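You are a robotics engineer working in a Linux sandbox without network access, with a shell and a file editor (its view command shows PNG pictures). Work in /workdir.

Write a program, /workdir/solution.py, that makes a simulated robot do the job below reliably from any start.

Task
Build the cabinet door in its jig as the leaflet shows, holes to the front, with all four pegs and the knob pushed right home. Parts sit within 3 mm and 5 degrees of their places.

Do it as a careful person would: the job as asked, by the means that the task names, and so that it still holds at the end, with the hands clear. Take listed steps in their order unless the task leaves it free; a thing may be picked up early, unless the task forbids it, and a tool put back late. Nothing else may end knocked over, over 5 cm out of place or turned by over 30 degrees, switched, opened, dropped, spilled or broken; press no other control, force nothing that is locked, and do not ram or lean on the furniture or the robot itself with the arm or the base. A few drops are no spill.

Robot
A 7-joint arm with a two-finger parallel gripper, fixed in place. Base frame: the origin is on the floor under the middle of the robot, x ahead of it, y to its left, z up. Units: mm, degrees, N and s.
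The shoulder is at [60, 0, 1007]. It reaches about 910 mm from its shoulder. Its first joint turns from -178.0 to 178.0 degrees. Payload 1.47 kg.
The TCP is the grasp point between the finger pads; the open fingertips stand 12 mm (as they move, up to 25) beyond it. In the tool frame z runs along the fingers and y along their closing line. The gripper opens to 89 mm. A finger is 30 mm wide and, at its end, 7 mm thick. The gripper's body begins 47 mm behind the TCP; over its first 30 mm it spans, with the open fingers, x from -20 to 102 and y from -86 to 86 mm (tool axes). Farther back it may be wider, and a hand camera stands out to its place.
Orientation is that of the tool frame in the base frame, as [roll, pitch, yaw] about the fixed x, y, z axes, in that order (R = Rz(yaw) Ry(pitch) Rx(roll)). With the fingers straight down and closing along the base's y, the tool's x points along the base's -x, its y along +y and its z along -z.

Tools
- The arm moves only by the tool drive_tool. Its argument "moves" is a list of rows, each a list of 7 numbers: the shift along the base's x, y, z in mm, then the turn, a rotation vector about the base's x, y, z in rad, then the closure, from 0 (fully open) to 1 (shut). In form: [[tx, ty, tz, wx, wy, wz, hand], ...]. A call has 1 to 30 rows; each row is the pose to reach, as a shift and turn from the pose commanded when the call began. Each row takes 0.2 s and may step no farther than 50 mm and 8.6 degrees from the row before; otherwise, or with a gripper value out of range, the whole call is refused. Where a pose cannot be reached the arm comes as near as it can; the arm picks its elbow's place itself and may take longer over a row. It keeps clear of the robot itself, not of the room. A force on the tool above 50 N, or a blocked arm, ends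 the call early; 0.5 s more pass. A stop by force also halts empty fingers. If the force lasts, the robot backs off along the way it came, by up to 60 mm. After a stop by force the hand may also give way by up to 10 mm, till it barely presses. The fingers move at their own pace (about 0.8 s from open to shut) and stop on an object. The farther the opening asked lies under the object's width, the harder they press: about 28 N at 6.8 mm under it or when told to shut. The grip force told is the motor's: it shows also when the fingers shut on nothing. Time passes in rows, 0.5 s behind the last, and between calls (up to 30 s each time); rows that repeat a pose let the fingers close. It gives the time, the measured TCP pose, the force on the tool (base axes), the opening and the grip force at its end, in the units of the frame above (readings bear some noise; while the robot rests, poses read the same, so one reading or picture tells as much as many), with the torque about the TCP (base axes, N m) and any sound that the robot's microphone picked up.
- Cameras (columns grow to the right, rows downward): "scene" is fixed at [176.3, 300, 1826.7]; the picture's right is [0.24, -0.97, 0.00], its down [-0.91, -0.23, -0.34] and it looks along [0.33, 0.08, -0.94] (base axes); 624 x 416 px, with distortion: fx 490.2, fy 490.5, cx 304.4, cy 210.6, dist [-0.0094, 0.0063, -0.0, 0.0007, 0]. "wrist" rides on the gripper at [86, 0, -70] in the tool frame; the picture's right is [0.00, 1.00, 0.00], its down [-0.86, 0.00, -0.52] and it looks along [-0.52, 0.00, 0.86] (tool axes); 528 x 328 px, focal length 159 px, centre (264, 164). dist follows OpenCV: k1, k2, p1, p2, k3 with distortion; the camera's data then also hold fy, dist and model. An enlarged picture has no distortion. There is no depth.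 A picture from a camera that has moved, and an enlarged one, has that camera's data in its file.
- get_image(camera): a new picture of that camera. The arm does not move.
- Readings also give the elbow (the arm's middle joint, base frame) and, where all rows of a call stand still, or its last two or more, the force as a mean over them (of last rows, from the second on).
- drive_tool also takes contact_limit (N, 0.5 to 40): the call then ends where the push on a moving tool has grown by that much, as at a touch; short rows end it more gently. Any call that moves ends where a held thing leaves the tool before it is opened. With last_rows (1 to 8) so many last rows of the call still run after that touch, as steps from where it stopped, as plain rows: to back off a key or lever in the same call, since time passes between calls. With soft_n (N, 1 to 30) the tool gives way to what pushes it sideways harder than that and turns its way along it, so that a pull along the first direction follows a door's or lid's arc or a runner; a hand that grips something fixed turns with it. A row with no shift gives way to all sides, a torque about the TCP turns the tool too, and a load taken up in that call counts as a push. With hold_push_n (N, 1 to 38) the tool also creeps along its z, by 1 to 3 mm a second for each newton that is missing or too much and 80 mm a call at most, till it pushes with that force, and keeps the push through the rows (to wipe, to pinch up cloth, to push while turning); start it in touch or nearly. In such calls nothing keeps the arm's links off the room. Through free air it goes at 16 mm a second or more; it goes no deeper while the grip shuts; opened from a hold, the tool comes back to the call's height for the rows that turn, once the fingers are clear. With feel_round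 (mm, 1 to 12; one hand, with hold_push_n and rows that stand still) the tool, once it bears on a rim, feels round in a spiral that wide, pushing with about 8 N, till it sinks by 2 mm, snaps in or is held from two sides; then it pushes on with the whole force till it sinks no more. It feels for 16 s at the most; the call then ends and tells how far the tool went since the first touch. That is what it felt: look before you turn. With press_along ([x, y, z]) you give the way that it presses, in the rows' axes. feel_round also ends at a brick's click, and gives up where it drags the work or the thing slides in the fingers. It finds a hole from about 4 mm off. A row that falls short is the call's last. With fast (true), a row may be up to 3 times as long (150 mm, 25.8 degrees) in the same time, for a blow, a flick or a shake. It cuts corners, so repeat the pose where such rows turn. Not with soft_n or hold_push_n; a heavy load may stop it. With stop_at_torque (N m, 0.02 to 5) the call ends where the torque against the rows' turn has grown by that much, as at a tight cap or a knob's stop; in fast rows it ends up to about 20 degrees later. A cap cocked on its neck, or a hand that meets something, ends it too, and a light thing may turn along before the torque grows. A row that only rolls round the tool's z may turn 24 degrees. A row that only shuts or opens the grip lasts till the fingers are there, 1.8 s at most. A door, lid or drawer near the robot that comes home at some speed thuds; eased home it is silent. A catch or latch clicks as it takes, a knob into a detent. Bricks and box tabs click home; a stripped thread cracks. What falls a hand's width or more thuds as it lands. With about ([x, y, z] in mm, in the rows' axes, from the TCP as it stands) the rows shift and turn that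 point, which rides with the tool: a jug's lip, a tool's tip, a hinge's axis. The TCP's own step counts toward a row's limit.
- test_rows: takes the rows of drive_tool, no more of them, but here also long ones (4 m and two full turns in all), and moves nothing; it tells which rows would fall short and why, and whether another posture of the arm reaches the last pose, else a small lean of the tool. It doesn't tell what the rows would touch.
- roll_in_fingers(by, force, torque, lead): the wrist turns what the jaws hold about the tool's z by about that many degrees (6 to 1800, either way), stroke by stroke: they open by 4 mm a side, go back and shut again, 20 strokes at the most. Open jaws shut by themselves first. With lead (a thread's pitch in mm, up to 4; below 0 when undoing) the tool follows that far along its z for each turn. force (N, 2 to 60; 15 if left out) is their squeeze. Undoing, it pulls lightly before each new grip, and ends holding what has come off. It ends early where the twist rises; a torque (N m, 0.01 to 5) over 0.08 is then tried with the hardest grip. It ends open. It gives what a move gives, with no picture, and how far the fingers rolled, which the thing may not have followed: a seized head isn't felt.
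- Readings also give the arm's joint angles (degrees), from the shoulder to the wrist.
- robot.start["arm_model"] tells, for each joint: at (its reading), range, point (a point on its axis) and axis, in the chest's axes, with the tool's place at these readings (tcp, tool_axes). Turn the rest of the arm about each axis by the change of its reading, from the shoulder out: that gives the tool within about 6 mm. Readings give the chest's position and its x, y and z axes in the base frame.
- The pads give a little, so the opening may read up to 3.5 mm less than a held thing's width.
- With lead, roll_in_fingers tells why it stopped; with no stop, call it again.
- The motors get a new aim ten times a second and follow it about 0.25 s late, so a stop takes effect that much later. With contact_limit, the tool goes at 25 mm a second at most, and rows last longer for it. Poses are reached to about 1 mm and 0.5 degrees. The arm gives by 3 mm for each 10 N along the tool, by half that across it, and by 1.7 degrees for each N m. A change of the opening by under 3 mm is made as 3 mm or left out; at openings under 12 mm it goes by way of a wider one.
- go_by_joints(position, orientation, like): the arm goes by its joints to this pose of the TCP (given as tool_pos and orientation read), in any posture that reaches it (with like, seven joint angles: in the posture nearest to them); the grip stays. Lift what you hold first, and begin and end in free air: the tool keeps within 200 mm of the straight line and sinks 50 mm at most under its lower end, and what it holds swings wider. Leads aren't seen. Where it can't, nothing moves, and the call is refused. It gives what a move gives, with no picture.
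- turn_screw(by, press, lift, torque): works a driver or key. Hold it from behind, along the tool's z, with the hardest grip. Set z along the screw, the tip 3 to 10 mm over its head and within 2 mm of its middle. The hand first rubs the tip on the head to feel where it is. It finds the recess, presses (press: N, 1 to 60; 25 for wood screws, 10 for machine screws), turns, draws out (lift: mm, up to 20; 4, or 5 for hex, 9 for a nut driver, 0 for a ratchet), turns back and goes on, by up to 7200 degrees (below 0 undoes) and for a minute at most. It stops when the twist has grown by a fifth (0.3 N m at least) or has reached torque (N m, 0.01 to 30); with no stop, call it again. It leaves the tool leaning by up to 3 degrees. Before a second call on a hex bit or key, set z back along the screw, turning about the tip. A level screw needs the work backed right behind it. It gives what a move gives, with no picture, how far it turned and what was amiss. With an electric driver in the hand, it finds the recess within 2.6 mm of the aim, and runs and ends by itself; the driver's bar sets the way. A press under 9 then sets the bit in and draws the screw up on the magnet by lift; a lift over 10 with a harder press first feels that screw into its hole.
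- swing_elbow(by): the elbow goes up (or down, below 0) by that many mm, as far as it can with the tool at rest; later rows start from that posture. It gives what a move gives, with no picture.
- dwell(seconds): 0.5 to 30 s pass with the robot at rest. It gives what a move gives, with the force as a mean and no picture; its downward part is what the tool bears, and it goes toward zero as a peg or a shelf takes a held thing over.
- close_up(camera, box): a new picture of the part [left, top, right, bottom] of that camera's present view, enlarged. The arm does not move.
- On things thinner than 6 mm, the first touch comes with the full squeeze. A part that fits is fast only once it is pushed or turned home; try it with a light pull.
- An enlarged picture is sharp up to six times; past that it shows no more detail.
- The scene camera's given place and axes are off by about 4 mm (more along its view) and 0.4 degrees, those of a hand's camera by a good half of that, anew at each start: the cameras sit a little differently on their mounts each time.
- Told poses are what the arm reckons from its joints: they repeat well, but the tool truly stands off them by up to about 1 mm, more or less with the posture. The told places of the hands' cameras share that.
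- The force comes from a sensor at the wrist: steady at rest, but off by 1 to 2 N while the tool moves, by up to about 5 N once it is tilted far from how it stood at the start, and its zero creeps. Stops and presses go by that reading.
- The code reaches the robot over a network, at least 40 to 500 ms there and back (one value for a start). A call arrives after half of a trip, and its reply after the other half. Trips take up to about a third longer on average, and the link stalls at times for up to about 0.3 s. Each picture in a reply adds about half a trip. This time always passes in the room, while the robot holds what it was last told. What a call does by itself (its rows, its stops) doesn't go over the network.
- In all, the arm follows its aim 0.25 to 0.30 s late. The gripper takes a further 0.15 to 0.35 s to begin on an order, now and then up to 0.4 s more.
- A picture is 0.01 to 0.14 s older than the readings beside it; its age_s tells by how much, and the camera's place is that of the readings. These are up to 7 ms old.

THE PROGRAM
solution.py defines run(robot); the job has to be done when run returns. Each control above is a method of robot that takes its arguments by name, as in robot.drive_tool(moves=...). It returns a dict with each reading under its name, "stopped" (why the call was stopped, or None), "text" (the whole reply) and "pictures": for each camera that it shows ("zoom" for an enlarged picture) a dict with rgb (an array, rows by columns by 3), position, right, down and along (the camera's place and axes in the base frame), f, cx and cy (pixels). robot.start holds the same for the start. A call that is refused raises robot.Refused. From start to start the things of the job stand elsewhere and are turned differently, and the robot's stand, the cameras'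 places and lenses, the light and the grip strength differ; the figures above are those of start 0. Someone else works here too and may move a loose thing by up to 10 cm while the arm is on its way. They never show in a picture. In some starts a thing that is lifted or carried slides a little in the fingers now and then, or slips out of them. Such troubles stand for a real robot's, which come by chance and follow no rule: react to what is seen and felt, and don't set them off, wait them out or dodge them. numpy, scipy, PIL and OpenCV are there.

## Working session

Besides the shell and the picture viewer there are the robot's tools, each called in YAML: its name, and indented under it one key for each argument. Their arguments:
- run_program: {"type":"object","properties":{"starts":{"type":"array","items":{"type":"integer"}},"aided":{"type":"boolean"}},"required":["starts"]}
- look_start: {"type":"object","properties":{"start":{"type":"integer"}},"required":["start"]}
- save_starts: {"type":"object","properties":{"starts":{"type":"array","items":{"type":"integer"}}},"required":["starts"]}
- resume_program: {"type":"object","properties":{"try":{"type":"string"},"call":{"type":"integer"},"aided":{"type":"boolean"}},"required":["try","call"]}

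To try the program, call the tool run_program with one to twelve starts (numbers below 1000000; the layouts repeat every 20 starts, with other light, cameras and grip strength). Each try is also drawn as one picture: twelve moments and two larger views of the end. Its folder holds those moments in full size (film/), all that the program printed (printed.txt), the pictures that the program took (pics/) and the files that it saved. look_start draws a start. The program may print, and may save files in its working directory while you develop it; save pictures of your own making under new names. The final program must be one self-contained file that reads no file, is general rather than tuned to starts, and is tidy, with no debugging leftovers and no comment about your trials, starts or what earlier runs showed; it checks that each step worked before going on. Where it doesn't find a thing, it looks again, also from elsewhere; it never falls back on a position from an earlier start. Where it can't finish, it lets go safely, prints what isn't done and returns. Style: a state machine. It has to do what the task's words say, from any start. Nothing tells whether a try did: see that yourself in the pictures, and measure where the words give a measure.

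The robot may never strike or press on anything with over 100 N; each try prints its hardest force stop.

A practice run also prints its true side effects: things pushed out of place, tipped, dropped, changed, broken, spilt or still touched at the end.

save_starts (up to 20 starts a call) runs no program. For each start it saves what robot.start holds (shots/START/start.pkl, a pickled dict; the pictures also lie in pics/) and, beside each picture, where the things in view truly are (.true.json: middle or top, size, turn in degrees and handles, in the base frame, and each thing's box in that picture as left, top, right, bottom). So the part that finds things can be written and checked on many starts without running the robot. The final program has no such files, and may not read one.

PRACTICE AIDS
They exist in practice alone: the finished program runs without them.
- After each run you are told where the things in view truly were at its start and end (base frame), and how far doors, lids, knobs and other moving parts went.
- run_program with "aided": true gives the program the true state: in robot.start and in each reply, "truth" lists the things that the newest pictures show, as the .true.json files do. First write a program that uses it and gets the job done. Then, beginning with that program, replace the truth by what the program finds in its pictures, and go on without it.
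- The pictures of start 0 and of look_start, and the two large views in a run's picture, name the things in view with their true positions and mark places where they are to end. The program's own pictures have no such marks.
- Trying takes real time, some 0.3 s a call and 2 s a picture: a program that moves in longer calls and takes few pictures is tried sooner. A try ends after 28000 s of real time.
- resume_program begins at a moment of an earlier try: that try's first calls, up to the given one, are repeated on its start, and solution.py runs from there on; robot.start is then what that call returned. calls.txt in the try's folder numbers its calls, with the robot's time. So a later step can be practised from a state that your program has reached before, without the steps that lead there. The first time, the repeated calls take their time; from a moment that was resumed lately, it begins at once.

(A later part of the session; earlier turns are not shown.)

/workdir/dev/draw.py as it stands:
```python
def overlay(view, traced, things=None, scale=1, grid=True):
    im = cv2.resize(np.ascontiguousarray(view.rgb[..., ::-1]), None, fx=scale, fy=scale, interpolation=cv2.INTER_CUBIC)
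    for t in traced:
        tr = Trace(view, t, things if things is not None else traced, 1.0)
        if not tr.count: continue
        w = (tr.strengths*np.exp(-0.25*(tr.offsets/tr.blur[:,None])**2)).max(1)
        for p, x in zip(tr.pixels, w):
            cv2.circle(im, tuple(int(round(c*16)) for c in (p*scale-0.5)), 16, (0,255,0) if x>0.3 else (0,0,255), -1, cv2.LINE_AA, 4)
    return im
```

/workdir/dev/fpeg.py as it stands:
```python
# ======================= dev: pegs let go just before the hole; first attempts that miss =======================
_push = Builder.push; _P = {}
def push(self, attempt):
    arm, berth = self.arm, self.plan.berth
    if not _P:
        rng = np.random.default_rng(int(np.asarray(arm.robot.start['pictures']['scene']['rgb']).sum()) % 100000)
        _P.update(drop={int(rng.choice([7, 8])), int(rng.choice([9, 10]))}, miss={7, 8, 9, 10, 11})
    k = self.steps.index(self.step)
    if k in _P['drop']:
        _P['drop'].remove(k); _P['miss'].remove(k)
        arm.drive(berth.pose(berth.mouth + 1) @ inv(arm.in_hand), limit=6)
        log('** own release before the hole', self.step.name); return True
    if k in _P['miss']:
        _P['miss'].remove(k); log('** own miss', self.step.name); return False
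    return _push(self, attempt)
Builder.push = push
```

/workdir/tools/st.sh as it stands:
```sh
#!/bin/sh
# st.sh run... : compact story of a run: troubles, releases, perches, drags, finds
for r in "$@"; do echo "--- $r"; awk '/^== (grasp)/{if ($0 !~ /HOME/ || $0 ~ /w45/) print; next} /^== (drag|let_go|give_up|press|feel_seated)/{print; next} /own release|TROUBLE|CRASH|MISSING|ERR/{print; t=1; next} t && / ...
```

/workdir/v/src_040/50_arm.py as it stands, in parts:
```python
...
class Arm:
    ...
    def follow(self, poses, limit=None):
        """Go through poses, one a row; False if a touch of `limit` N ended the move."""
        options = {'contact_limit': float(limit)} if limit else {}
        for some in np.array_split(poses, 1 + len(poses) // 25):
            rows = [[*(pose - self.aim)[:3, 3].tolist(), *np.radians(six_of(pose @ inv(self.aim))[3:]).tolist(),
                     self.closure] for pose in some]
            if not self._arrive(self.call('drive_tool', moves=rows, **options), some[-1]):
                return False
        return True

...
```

run_program:
  starts: [346,349,350,351,352,356]
  aided: true

```text
start 346: the program ran to its end; ended at 1077 s after 574 calls; force stops 0; side effects: none; picture: runs/043_start346/film.png
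truly, at the start (base frame, mm): hinge stile middle [328.0, 322.0, 762.0], turned -43.0 degrees; knob stile middle [258.0, 271.0, 762.0], turned -58.0 degrees; end rail middle [106.0, 453.0, 829.0], turned -45.0 degrees; middle rail middle [163.0, 509.0, 829.0], turned -45.0 degrees; end rail middle [219.0, 566.0, 829.0], turned 135.0 degrees; door panel middle [530.0, 163.0, 808.0], turned -45.0 degrees; door panel middle [580.0, 212.0, 808.0], turned -45.0 degrees; square peg middle [428.0, 136.0, 766.0], turned -53.0 degrees; square peg middle [452.0, 104.0, 766.0], turned -44.0 degrees; square peg middle [488.0, 75.0, 766.0], turned -44.0 degrees; square peg middle [506.0, 53.0, 766.0], turned -45.0 degrees; wooden knob middle [538.0, -22.0, 751.0], turned -176.0 degrees
truly, at the end (base frame, mm): hinge stile middle [378.0, 379.0, 802.0], turned -45.0 degrees; knob stile middle [378.0, 379.0, 957.0], turned -45.0 degrees; end rail middle [287.0, 469.0, 880.0], turned -44.0 degrees; middle rail middle [378.0, 379.0, 880.0], turned -45.0 degrees; end rail middle [469.0, 289.0, 880.0], turned 135.0 degrees; door panel middle [333.0, 424.0, 879.0], turned -45.0 degrees; door panel middle [424.0, 333.0, 879.0], turned -45.0 degrees; square peg middle [461.0, 281.0, 810.0], turned -45.0 degrees; square peg middle [280.0, 461.0, 810.0], turned 135.0 degrees; square peg middle [454.0, 264.0, 784.0], turned -23.0 degrees; wooden knob middle [534.0, -20.0, 751.0], turned 178.0 degrees
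check: the lower right peg is not in its place
check: the upper left peg is not in its place
approach: there is no way to grip the upper left peg
approach: there is no way to grip the upper left peg
approach: there is no way to grip the upper left peg
grasp: the upper left peg does not come up in the fingers as it should
approach: there is no way to grip the upper left peg
approach: there is no way to grip the upper left peg
approach: there is no way to grip the upper left peg
approach: there is no way to grip the upper left peg
grasp: the upper left peg does not come up in the fingers as it should
Not done: upper left peg, upper right peg, knob

start 349: the program ran to its end; ended at 890 s after 507 calls; force stops 0; side effects: shk peg on the floor; picture: runs/043_start349/film.png
truly, at the start (base frame, mm): hinge stile middle [388.0, 302.0, 762.0], turned -46.0 degrees; knob stile middle [394.0, 234.0, 762.0], turned -45.0 degrees; end rail middle [212.0, 417.0, 829.0], turned -45.0 degrees; middle rail middle [269.0, 474.0, 829.0], turned -45.0 degrees; end rail middle [325.0, 530.0, 829.0], turned 135.0 degrees; door panel middle [636.0, 127.0, 808.0], turned -45.0 degrees; door panel middle [686.0, 177.0, 808.0], turned -45.0 degrees; square peg middle [525.0, 110.0, 766.0], turned -67.0 degrees; square peg middle [559.0, 65.0, 766.0], turned -48.0 degrees; square peg middle [591.0, 39.0, 766.0], turned -41.0 degrees; square peg middle [612.0, 18.0, 766.0], turned -45.0 degrees; wooden knob middle [688.0, -80.0, 751.0], turned 138.0 degrees
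truly, at the end (base frame, mm): hinge stile middle [484.0, 343.0, 802.0], turned -45.0 degrees; knob stile middle [484.0, 343.0, 957.0], turned -45.0 degrees; end rail middle [394.0, 433.0, 880.0], turned -45.0 degrees; middle rail middle [484.0, 343.0, 880.0], turned -45.0 degrees; end rail middle [574.0, 253.0, 880.0], turned 135.0 degrees; door panel middle [439.0, 388.0, 879.0], turned -45.0 degrees; door panel middle [529.0, 297.0, 879.0], turned -45.0 degrees; square peg middle [567.0, 245.0, 810.0], turned -143.0 degrees; square peg middle [386.0, 426.0, 810.0], turned -45.0 degrees; square peg middle [386.0, 426.0, 950.0], turned -45.0 degrees; wooden knob middle [688.0, -80.0, 751.0], turned 138.0 degrees
check: the lower right peg is not in its place
check: the upper right peg is not in its place
Not done: upper right peg, knob

start 350: the program ran to its end; ended at 906 s after 369 calls; force stops 0; side effects: none; picture: runs/043_start350/film.png
truly, at the start (base frame, mm): hinge stile middle [519.0, 43.0, 762.0], turned -90.0 degrees; knob stile middle [422.0, 65.0, 762.0], turned -92.0 degrees; end rail middle [445.0, 295.0, 829.0], turned -90.0 degrees; middle rail middle [525.0, 295.0, 829.0], turned -90.0 degrees; end rail middle [605.0, 295.0, 829.0], turned 90.0 degrees; door panel middle [540.0, -210.0, 808.0], turned -90.0 degrees; door panel middle [610.0, -210.0, 808.0], turned -90.0 degrees; square peg middle [444.0, -139.0, 766.0], turned -90.0 degrees; square peg middle [447.0, -175.0, 766.0], turned -94.0 degrees; square peg middle [444.0, -211.0, 766.0], turned -99.0 degrees; square peg middle [441.0, -281.0, 766.0], turned -91.0 degrees; wooden knob middle [439.0, -394.0, 751.0], turned 8.0 degrees
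truly, at the end (base frame, mm): hinge stile middle [585.0, 50.0, 802.0], turned -90.0 degrees; knob stile middle [422.0, 65.0, 762.0], turned -92.0 degrees; end rail middle [586.0, 178.0, 880.0], turned -90.0 degrees; middle rail middle [586.0, 51.0, 880.0], turned -91.0 degrees; end rail middle [586.0, -77.0, 880.0], turned 90.0 degrees; door panel middle [586.0, 115.0, 879.0], turned -90.0 degrees; door panel middle [701.0, -260.0, 743.0], turned -100.0 degrees; square peg middle [444.0, -139.0, 766.0], turned -90.0 degrees; square peg middle [447.0, -175.0, 766.0], turned -94.0 degrees; square peg middle [444.0, -211.0, 766.0], turned -99.0 degrees; square peg middle [441.0, -281.0, 766.0], turned -91.0 degrees; wooden knob middle [439.0, -394.0, 751.0], turned 8.0 degrees
calibrate: there is no free way
fit: the part has left the fingers
carry: the part has left the fingers
Not done: right panel, knob stile, lower left peg, lower right peg, upper left peg, upper right peg, knob

start 351: the program ran to its end; ended at 1198 s after 656 calls; force stops 0; side effects: none; picture: runs/043_start351/film.png
truly, at the start (base frame, mm): hinge stile middle [375.0, 238.0, 762.0], turned -45.0 degrees; knob stile middle [305.0, 213.0, 762.0], turned -43.0 degrees; end rail middle [177.0, 382.0, 829.0], turned -45.0 degrees; middle rail middle [233.0, 438.0, 829.0], turned -45.0 degrees; end rail middle [290.0, 495.0, 829.0], turned 135.0 degrees; door panel middle [601.0, 92.0, 808.0], turned -45.0 degrees; door panel middle [651.0, 142.0, 808.0], turned -45.0 degrees; square peg middle [491.0, 67.0, 766.0], turned -45.0 degrees; square peg middle [518.0, 43.0, 766.0], turned -54.0 degrees; square peg middle [556.0, 4.0, 766.0], turned -55.0 degrees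; square peg middle [576.0, -18.0, 766.0], turned -45.0 degrees; wooden knob middle [664.0, -106.0, 751.0], turned 59.0 degrees
truly, at the end (base frame, mm): hinge stile middle [449.0, 307.0, 802.0], turned -45.0 degrees; knob stile middle [449.0, 307.0, 957.0], turned -45.0 degrees; end rail middle [359.0, 397.0, 880.0], turned -45.0 degrees; middle rail middle [449.0, 307.0, 880.0], turned -45.0 degrees; end rail middle [540.0, 217.0, 880.0], turned 135.0 degrees; door panel middle [404.0, 352.0, 879.0], turned -45.0 degrees; door panel middle [494.0, 261.0, 879.0], turned -45.0 degrees; square peg middle [532.0, 209.0, 810.0], turned -45.0 degrees; square peg middle [533.0, 209.0, 950.0], turned 48.0 degrees; square peg middle [351.0, 389.0, 950.0], turned 135.0 degrees; square peg middle [351.0, 389.0, 811.0], turned -45.0 degrees; wooden knob middle [486.0, 245.0, 961.0], turned -45.0 degrees
check: the lower left peg is not in its place
check: the upper left peg is not in its place
approach: a pose is out of reach
check: the upper right peg is not in its place
The door is built.

start 352: the program ran to its end; ended at 973 s after 550 calls; force stops 0; side effects: shk peg is still touched; picture: runs/043_start352/film.png
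truly, at the start (base frame, mm): hinge stile middle [531.0, 331.0, 762.0], turned -41.0 degrees; knob stile middle [463.0, 247.0, 762.0], turned -48.0 degrees; end rail middle [318.0, 453.0, 829.0], turned -45.0 degrees; middle rail middle [375.0, 509.0, 829.0], turned -45.0 degrees; end rail middle [431.0, 566.0, 829.0], turned 135.0 degrees; door panel middle [742.0, 163.0, 808.0], turned -45.0 degrees; door panel middle [792.0, 212.0, 808.0], turned -45.0 degrees; square peg middle [630.0, 138.0, 766.0], turned -48.0 degrees; square peg middle [661.0, 110.0, 766.0], turned -45.0 degrees; square peg middle [692.0, 77.0, 766.0], turned -51.0 degrees; square peg middle [720.0, 53.0, 766.0], turned -44.0 degrees; wooden knob middle [818.0, -41.0, 751.0], turned 37.0 degrees
truly, at the end (base frame, mm): hinge stile middle [590.0, 378.0, 802.0], turned -45.0 degrees; knob stile middle [590.0, 378.0, 957.0], turned -45.0 degrees; end rail middle [500.0, 469.0, 880.0], turned -45.0 degrees; middle rail middle [590.0, 378.0, 880.0], turned -45.0 degrees; end rail middle [680.0, 288.0, 880.0], turned 135.0 degrees; door panel middle [545.0, 424.0, 879.0], turned -45.0 degrees; door panel middle [636.0, 333.0, 879.0], turned -45.0 degrees; square peg middle [485.0, 449.0, 784.0], turned 2.0 degrees; square peg middle [492.0, 461.0, 810.0], turned -45.0 degrees; square peg middle [673.0, 280.0, 810.0], turned -45.0 degrees; square peg middle [84.0, 69.0, 144.0], turned 171.0 degrees; wooden knob middle [818.0, -41.0, 751.0], turned 37.0 degrees
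check: the lower left peg is not in its place
check: the upper left peg is not in its place
approach: there is no way to grip the upper left peg
approach: there is no way to grip the upper left peg
approach: there is no way to grip the upper left peg
approach: there is no way to grip the upper left peg
approach: there is no way to grip the upper left peg
approach: there is no way to grip the upper left peg
approach: there is no way to grip the upper left peg
approach: there is no way to grip the upper left peg
approach: there is no way to grip the upper left peg
Not done: upper left peg, upper right peg, knob

start 356: the program ran to its end; ended at 1194 s after 616 calls; force stops 0; side effects: none; picture: runs/043_start356/film.png
truly, at the start (base frame, mm): hinge stile middle [414.0, 409.0, 762.0], turned -48.0 degrees; knob stile middle [339.0, 367.0, 762.0], turned -47.0 degrees; end rail middle [212.0, 559.0, 829.0], turned -45.0 degrees; middle rail middle [269.0, 615.0, 829.0], turned -45.0 degrees; end rail middle [325.0, 672.0, 829.0], turned 135.0 degrees; door panel middle [636.0, 269.0, 808.0], turned -45.0 degrees; door panel middle [686.0, 318.0, 808.0], turned -45.0 degrees; square peg middle [519.0, 246.0, 766.0], turned -48.0 degrees; square peg middle [543.0, 225.0, 766.0], turned -46.0 degrees; square peg middle [576.0, 194.0, 766.0], turned -41.0 degrees; square peg middle [612.0, 159.0, 766.0], turned -45.0 degrees; wooden knob middle [683.0, 85.0, 751.0], turned -176.0 degrees
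truly, at the end (base frame, mm): hinge stile middle [484.0, 484.0, 802.0], turned -45.0 degrees; knob stile middle [484.0, 485.0, 957.0], turned -45.0 degrees; end rail middle [394.0, 575.0, 880.0], turned -45.0 degrees; middle rail middle [484.0, 485.0, 880.0], turned -45.0 degrees; end rail middle [574.0, 395.0, 880.0], turned 135.0 degrees; door panel middle [438.0, 530.0, 879.0], turned 135.0 degrees; door panel middle [529.0, 439.0, 879.0], turned -45.0 degrees; square peg middle [562.0, 368.0, 784.0], turned -15.0 degrees; square peg middle [386.0, 567.0, 810.0], turned -45.0 degrees; square peg middle [386.0, 568.0, 950.0], turned 135.0 degrees; square peg middle [567.0, 387.0, 810.0], turned -45.0 degrees; wooden knob middle [683.0, 85.0, 751.0], turned -176.0 degrees
check: the lower right peg is not in its place
check: the upper left peg is not in its place
approach: there is no way to grip the upper right peg
approach: there is no way to grip the upper right peg
approach: there is no way to grip the upper right peg
approach: there is no way to grip the upper right peg
approach: there is no way to grip the upper right peg
approach: there is no way to grip the upper right peg
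approach: there is no way to grip the upper right peg
approach: there is no way to grip the upper right peg
approach: there is no way to grip the upper right peg
approach: there is no way to grip the upper right peg
Not done: upper right peg, knob
```

```bash
cd /workdir; sh tools/st.sh 043_start350 | cut -c1-180 | head -30; grep -n -B7 -A3 "TROUBLE" runs/043_start350/log.txt | sed 's/ drive / /; s/r0 //; s/contact_limit//; s/   */ /g' | cut -c1-190 | head -50
```

```text
--- 043_start350
!! TROUBLE there is no free way
 TRUE door panel [253. 27.4 68.] y0 t90
 found END_RAIL 0.48 [-245. 20. 89. 0. -0. -180.] err [0.2 0.9 0.4]
 found END_RAIL 0.29 [-245. -140. 89. 0. -0. 0.] err [-0.1 0.5 0.4]
 found MIDDLE_RAIL 0.40 [-245. -60. 89. 0. 0. -180.] err [0.1 0.7 0.3]
 found PANEL 0.40 [260. -45. 69. -0. 0. -0.] err [0.8 -0.3 1.]
 found PANEL 0.39 [260. 25. 69. -0. 0. -0.] err [0.9 -0.2 1.3]
 found KNOB_STILE 0.72 [-16. -163. 22. -0. 0. -2.] err [-0.3 0.2 0.5]
 found HINGE_STILE 0.65 [7. -66. 22. 0. 0. 0.] err [0.4 0.1 0.4]
 found PEG 0.53 [189. -141. 26. 1. 0. -180.] err [0.8 -0.2 -0.]
 found PEG 0.51 [262. -141. 26. 0. -0. -9.] err [1. -0.5 -0.2]
 found PEG 0.49 [225. -138. 26. 0. 0. -4.] err [0. -0.4 -0.1]
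 found PEG 0.49 [331. -144. 26. 0. -1. -1.] err [0.4 -0.8 -0.1]
 found KNOB 0.36 [444. -146. 11. -21. 9. 29.] err [0.5 -0.2 -0.3]
!! TROUBLE the part has left the fingers
 found PANEL 0.48 [-157. -36. 62. 85. -37. -136.] err [-0.1 0.3 -0.2]
 found KNOB 0.38 [444. -146. 11. -21. 10. 29.] err [0.5 -0.2 -0.3]
 TRUE door panel [259.4 25.3 69.] y0 t90
!! TROUBLE the part has left the fingers
 TRUE door panel [277.2 83.3 21.] y-13 t15
 found PANEL 0.48 [278. 83. 20. 75. -11. -9.] err [0.8 -0.5 -0.6]
 found KNOB 0.32 [444. -145. 11. -8. -34. 35.] err [0.3 -0. -0.3]
 found PEG 0.36 [262. -141. 25. -0. 1. -9.] err [0.9 -0.5 -0.5]
 found PEG 0.36 [189. -141. 25. 0. -0. -0.] err [0.7 -0.2 -0.6]
== grasp left panel cpu 112 grip w6 c27 gap 42 [0.6 -0.07 -0.8] perch
== drag right panel cpu 130 
 M032 confirm False 0/ 0/ 0/ 0 0/ 0/ PANEL at [340.6 146.7 21.2] d [0. 0. 0.] [0. 0. 0.] ERR [31.4 30.3 18.2]
 M033 stock 6  MISSING ['PANEL']
 found KNOB 0.37 [444. -146. 11. -13. -20. 34.] err [0.6 -0.2 -0.3]
11- TRUE square peg [ 444. -139. 766.] y-90 t90
12- TRUE square peg [ 444. -211. 766.] y-99 t90
13- TRUE square peg [ 447. -175. 766.] y-94 t90
14- TRUE wooden knob [ 439. -394. 751.] y8 t73
15- #2 t5 n14 [ 126. -152.2 14.1] r94 -> [ 493. 169.1 1051.8] F [0 0 0] gap 88.7 
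16- #3 t8 n13 [ 47.1 -185.9 18.3] r88 -> [ 539.2 -17.2 1070.1] F [0 0 0] gap 88.7 
17-== calibrate cpu 2 
18:!! TROUBLE there is no free way
19-== recover cpu 2 
20-== find_jig cpu 2 
21- #5 t13 n10 [-136.8 -342.8 -0.1] r40 -> [ 402.9 -359.6 1069.9] F [0 0 0] gap 88.7 
--
233- #144 t283 n10 [-323.8 -5.4 163.9] -> [-63.9 -50. 333.2] F [0 1 0] gap 5.9 
234- TRUE door panel [-63.5 -50.4 292. ] y0 t90
235- M019 sight 0.63 PANEL at [-64. -49.7 292.8] d [-0.2 0.5 0.2] [-0.1 0.3 -0.1] err [-0.5 0.7 0.8] host [-0.9 -0.1 0.3 -0.2 0. -0.1] proud 152.9
236-== fit left panel cpu 52 
237- #148 t289 n3 [-0.9 50.5 0. ] {'': 6.0} -> [-64. -29.9 333.4] F [0 0 0] gap 0.0 heard: thud / stopped in row 2: the held thing left the tool; the commanded pose is now the measured one 
238- TRUE door panel [-156.5 -36.6 62. ] y45 t60
239- TRUE end rail [-128.6 0.5 140. ] y-2 t90
240:!! TROUBLE the part has left the fingers
241-== trace_slip left panel cpu 52 
242- #149 t290 n1 [0. 0. 0.] -> [-64.1 -29.8 333.5] F [0 0 0] gap 12.8 
243- #150 t293 n3 [ 0. 0.3 50. ] {'': 25.0} -> [-64. -29.7 383.3] F [1 0 0] gap 12.8 
--
268- #180 t370 n1 [0. 0. 0.] -> [260.2 25.1 109.2] F [0 0 0] gap 5.9 
269- TRUE door panel [259.4 25.3 69. ] y0 t90
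270- #181 t372 n2 [ 0. 0. 35.] {'': 38.0} -> [260.2 24.7 144.4] F [ 0 0 -1] gap 5.9 
271- TRUE door panel [259.4 24.3 104. ] y0 t90
272-== carry left panel cpu 78 
273- #182 t374 n4 [-16.6 -48.2 85. ] -> [243.9 -23.9 228. ] F [0 0 0] gap 0.0 stopped in row 4: the held thing left the tool; the commanded pose is now the measured one 
274- TRUE door panel [269.3 63.3 46. ] y-5 t16
275:!! TROUBLE the part has left the fingers
276-== trace_slip left panel cpu 79 
277- #183 t376 n1 [0. 0. 0.] -> [243.9 -24. 228.2] F [0 0 0] gap 12.8 
278- TRUE door panel [277.2 83.3 21. ] y-13 t15
```

```bash
cd /workdir && cat src/35_hand.py; cat tools/landings.py | head -40; cat tools/drops.py | head -30
```

```text
# ---------------------------------------------------------------------------
# The hand, in tool axes
# ---------------------------------------------------------------------------

FULL_GAP = 88.8
LENS = [86, 0, -70]


def fingertip(gap):
    """How far the fingertips stand beyond the TCP: they swing on 55 mm links."""
    return np.sqrt(55 ** 2 - (gap / 2 - 8.9) ** 2) - 30.04


@functools.lru_cache(maxsize=None)
def hand_shape(gap):
    tip, pad = fingertip(gap), gap / 2
    solids = [Solid(np.vstack([box_corners(span(42), span(106), [-45]),
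                               box_corners(span(70), span(110), [-125])])),
              Solid(np.vstack([ring(44, z, 8)[:, [0, 2, 1]] for z in (-125, -300)])),
              Solid(np.vstack([box_corners([70, 111], span(38), [-60, -100]),
                               box_corners([36], span(20), [-125])])),
              box([-57, -30], span(36), [-116, -78])]
    for side in SIDES:
        solids += [box(span(31), [side * pad, side * (pad + 7)], [tip - 46, tip]),
                   box(span(18), [side * (pad + 7), side * (pad + 13)], [tip - 46, tip - 8]),
                   Solid(np.vstack([box_corners(span(30), [side * (pad + 4), side * (pad + 18)], [tip - 40]),
                                    box_corners(span(30), [side * 14, side * (0.6 * pad + 58)], [-62, -95])]))]
    return Shape(solids)


def hand_at(pose, gap):
    return Thing(hand_shape(round(gap)), pose)


def downward(yaw=0.0, tilt=0.0):
    """The hand pointing down with its camera toward -y, then tilted to point toward +y, then yawed."""
    return turn(Z, yaw) @ turn(X, tilt) @ frame(-Y, -X, -Z, [0, 0, 0])


def on_fingertips(attitude):
    """The shut hand in an attitude, with the lowest edge of its fingertips on the origin."""
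    return attitude @ shift(*np.sign(attitude[2, :2].round(3)) * [15, 7], -fingertip(0))


# where dropped parts were found (jig frame), from all logs
import glob,re
D={}
N={'hinge stile':'HINGE_STILE','knob stile':'KNOB_STILE','rail':'RAIL','panel':'PANEL','peg':'PEG','knob':'KNOB'}
for f in sorted(glob.glob('runs/0*/log.txt')):
    if f<'runs/021': continue
    st='';want=None
    for l in open(f):
        if l.startswith('== '): st=' '.join(l.split('cpu')[0].split()[2:])
        if 'TROUBLE the part has left' in l or 'TROUBLE own release' in l or '** own release of' in l: want=N.get(st) or N[st.split()[-1]]
        m=re.match(r'  found (\w+) [\d.]+ \[([^\]]*)\] err',l)
        if m and want and (m.group(1)==want or want=='RAIL' and 'RAIL' in m.group(1)):
            D.setdefault(want,[]).append(tuple(int(float(x)) for x in m.group(2).split()[:3])); want=None
        if l.startswith('== grasp'): want=None
for k,v in D.items(): print(k,str(v).replace(' ',''))
import glob,re
n=0;carries={}
for f in sorted(glob.glob('runs/0*/log.txt')):
    L=open(f).read().splitlines(); 
    if any('own release' in l for l in L): continue
    st='';k=0;t0=0
    for i,l in enumerate(L):
        if l.startswith('== '): st=' '.join(l.split('cpu')[0].split()[1:])
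        if l.startswith('== grasp'): p=st.split()[-1]; carries[p]=carries.get(p,0)+1
        m=re.match(r'   #(\d+) t(\d+).*-> \[([^\]]*)\]',l)
        if m and 'left the tool' in l: print(f.split('/')[1],st,m.group(3).split())
    n+=1
print(n,carries)
```

```bash
cd /workdir && ls && wc -l src/* && cat mk.sh
```

```text
data
dev
mk.sh
pics
runs
shots
solution.py
src
start0
tools
v
    83 src/10_geom.py
   151 src/20_solids.py
    81 src/25_kit.py
   215 src/30_fit.py
   165 src/32_spot.py
    44 src/35_hand.py
   144 src/37_leaflet.py
    97 src/40_kin.py
   249 src/50_arm.py
   185 src/60_bench.py
   350 src/65_plan.py
   467 src/70_build.py
  2231 total
#!/bin/sh
# ./mk.sh dev [extra files] -> traced build; ./mk.sh -> final build
cd /workdir
if [ "$1" = dev ]; then shift; cat src/*.py dev/draw.py dev/trace.py "$@" > solution.py; else cat src/*.py > solution.py; fi
python3 -m py_compile solution.py && rm -rf __pycache__
```

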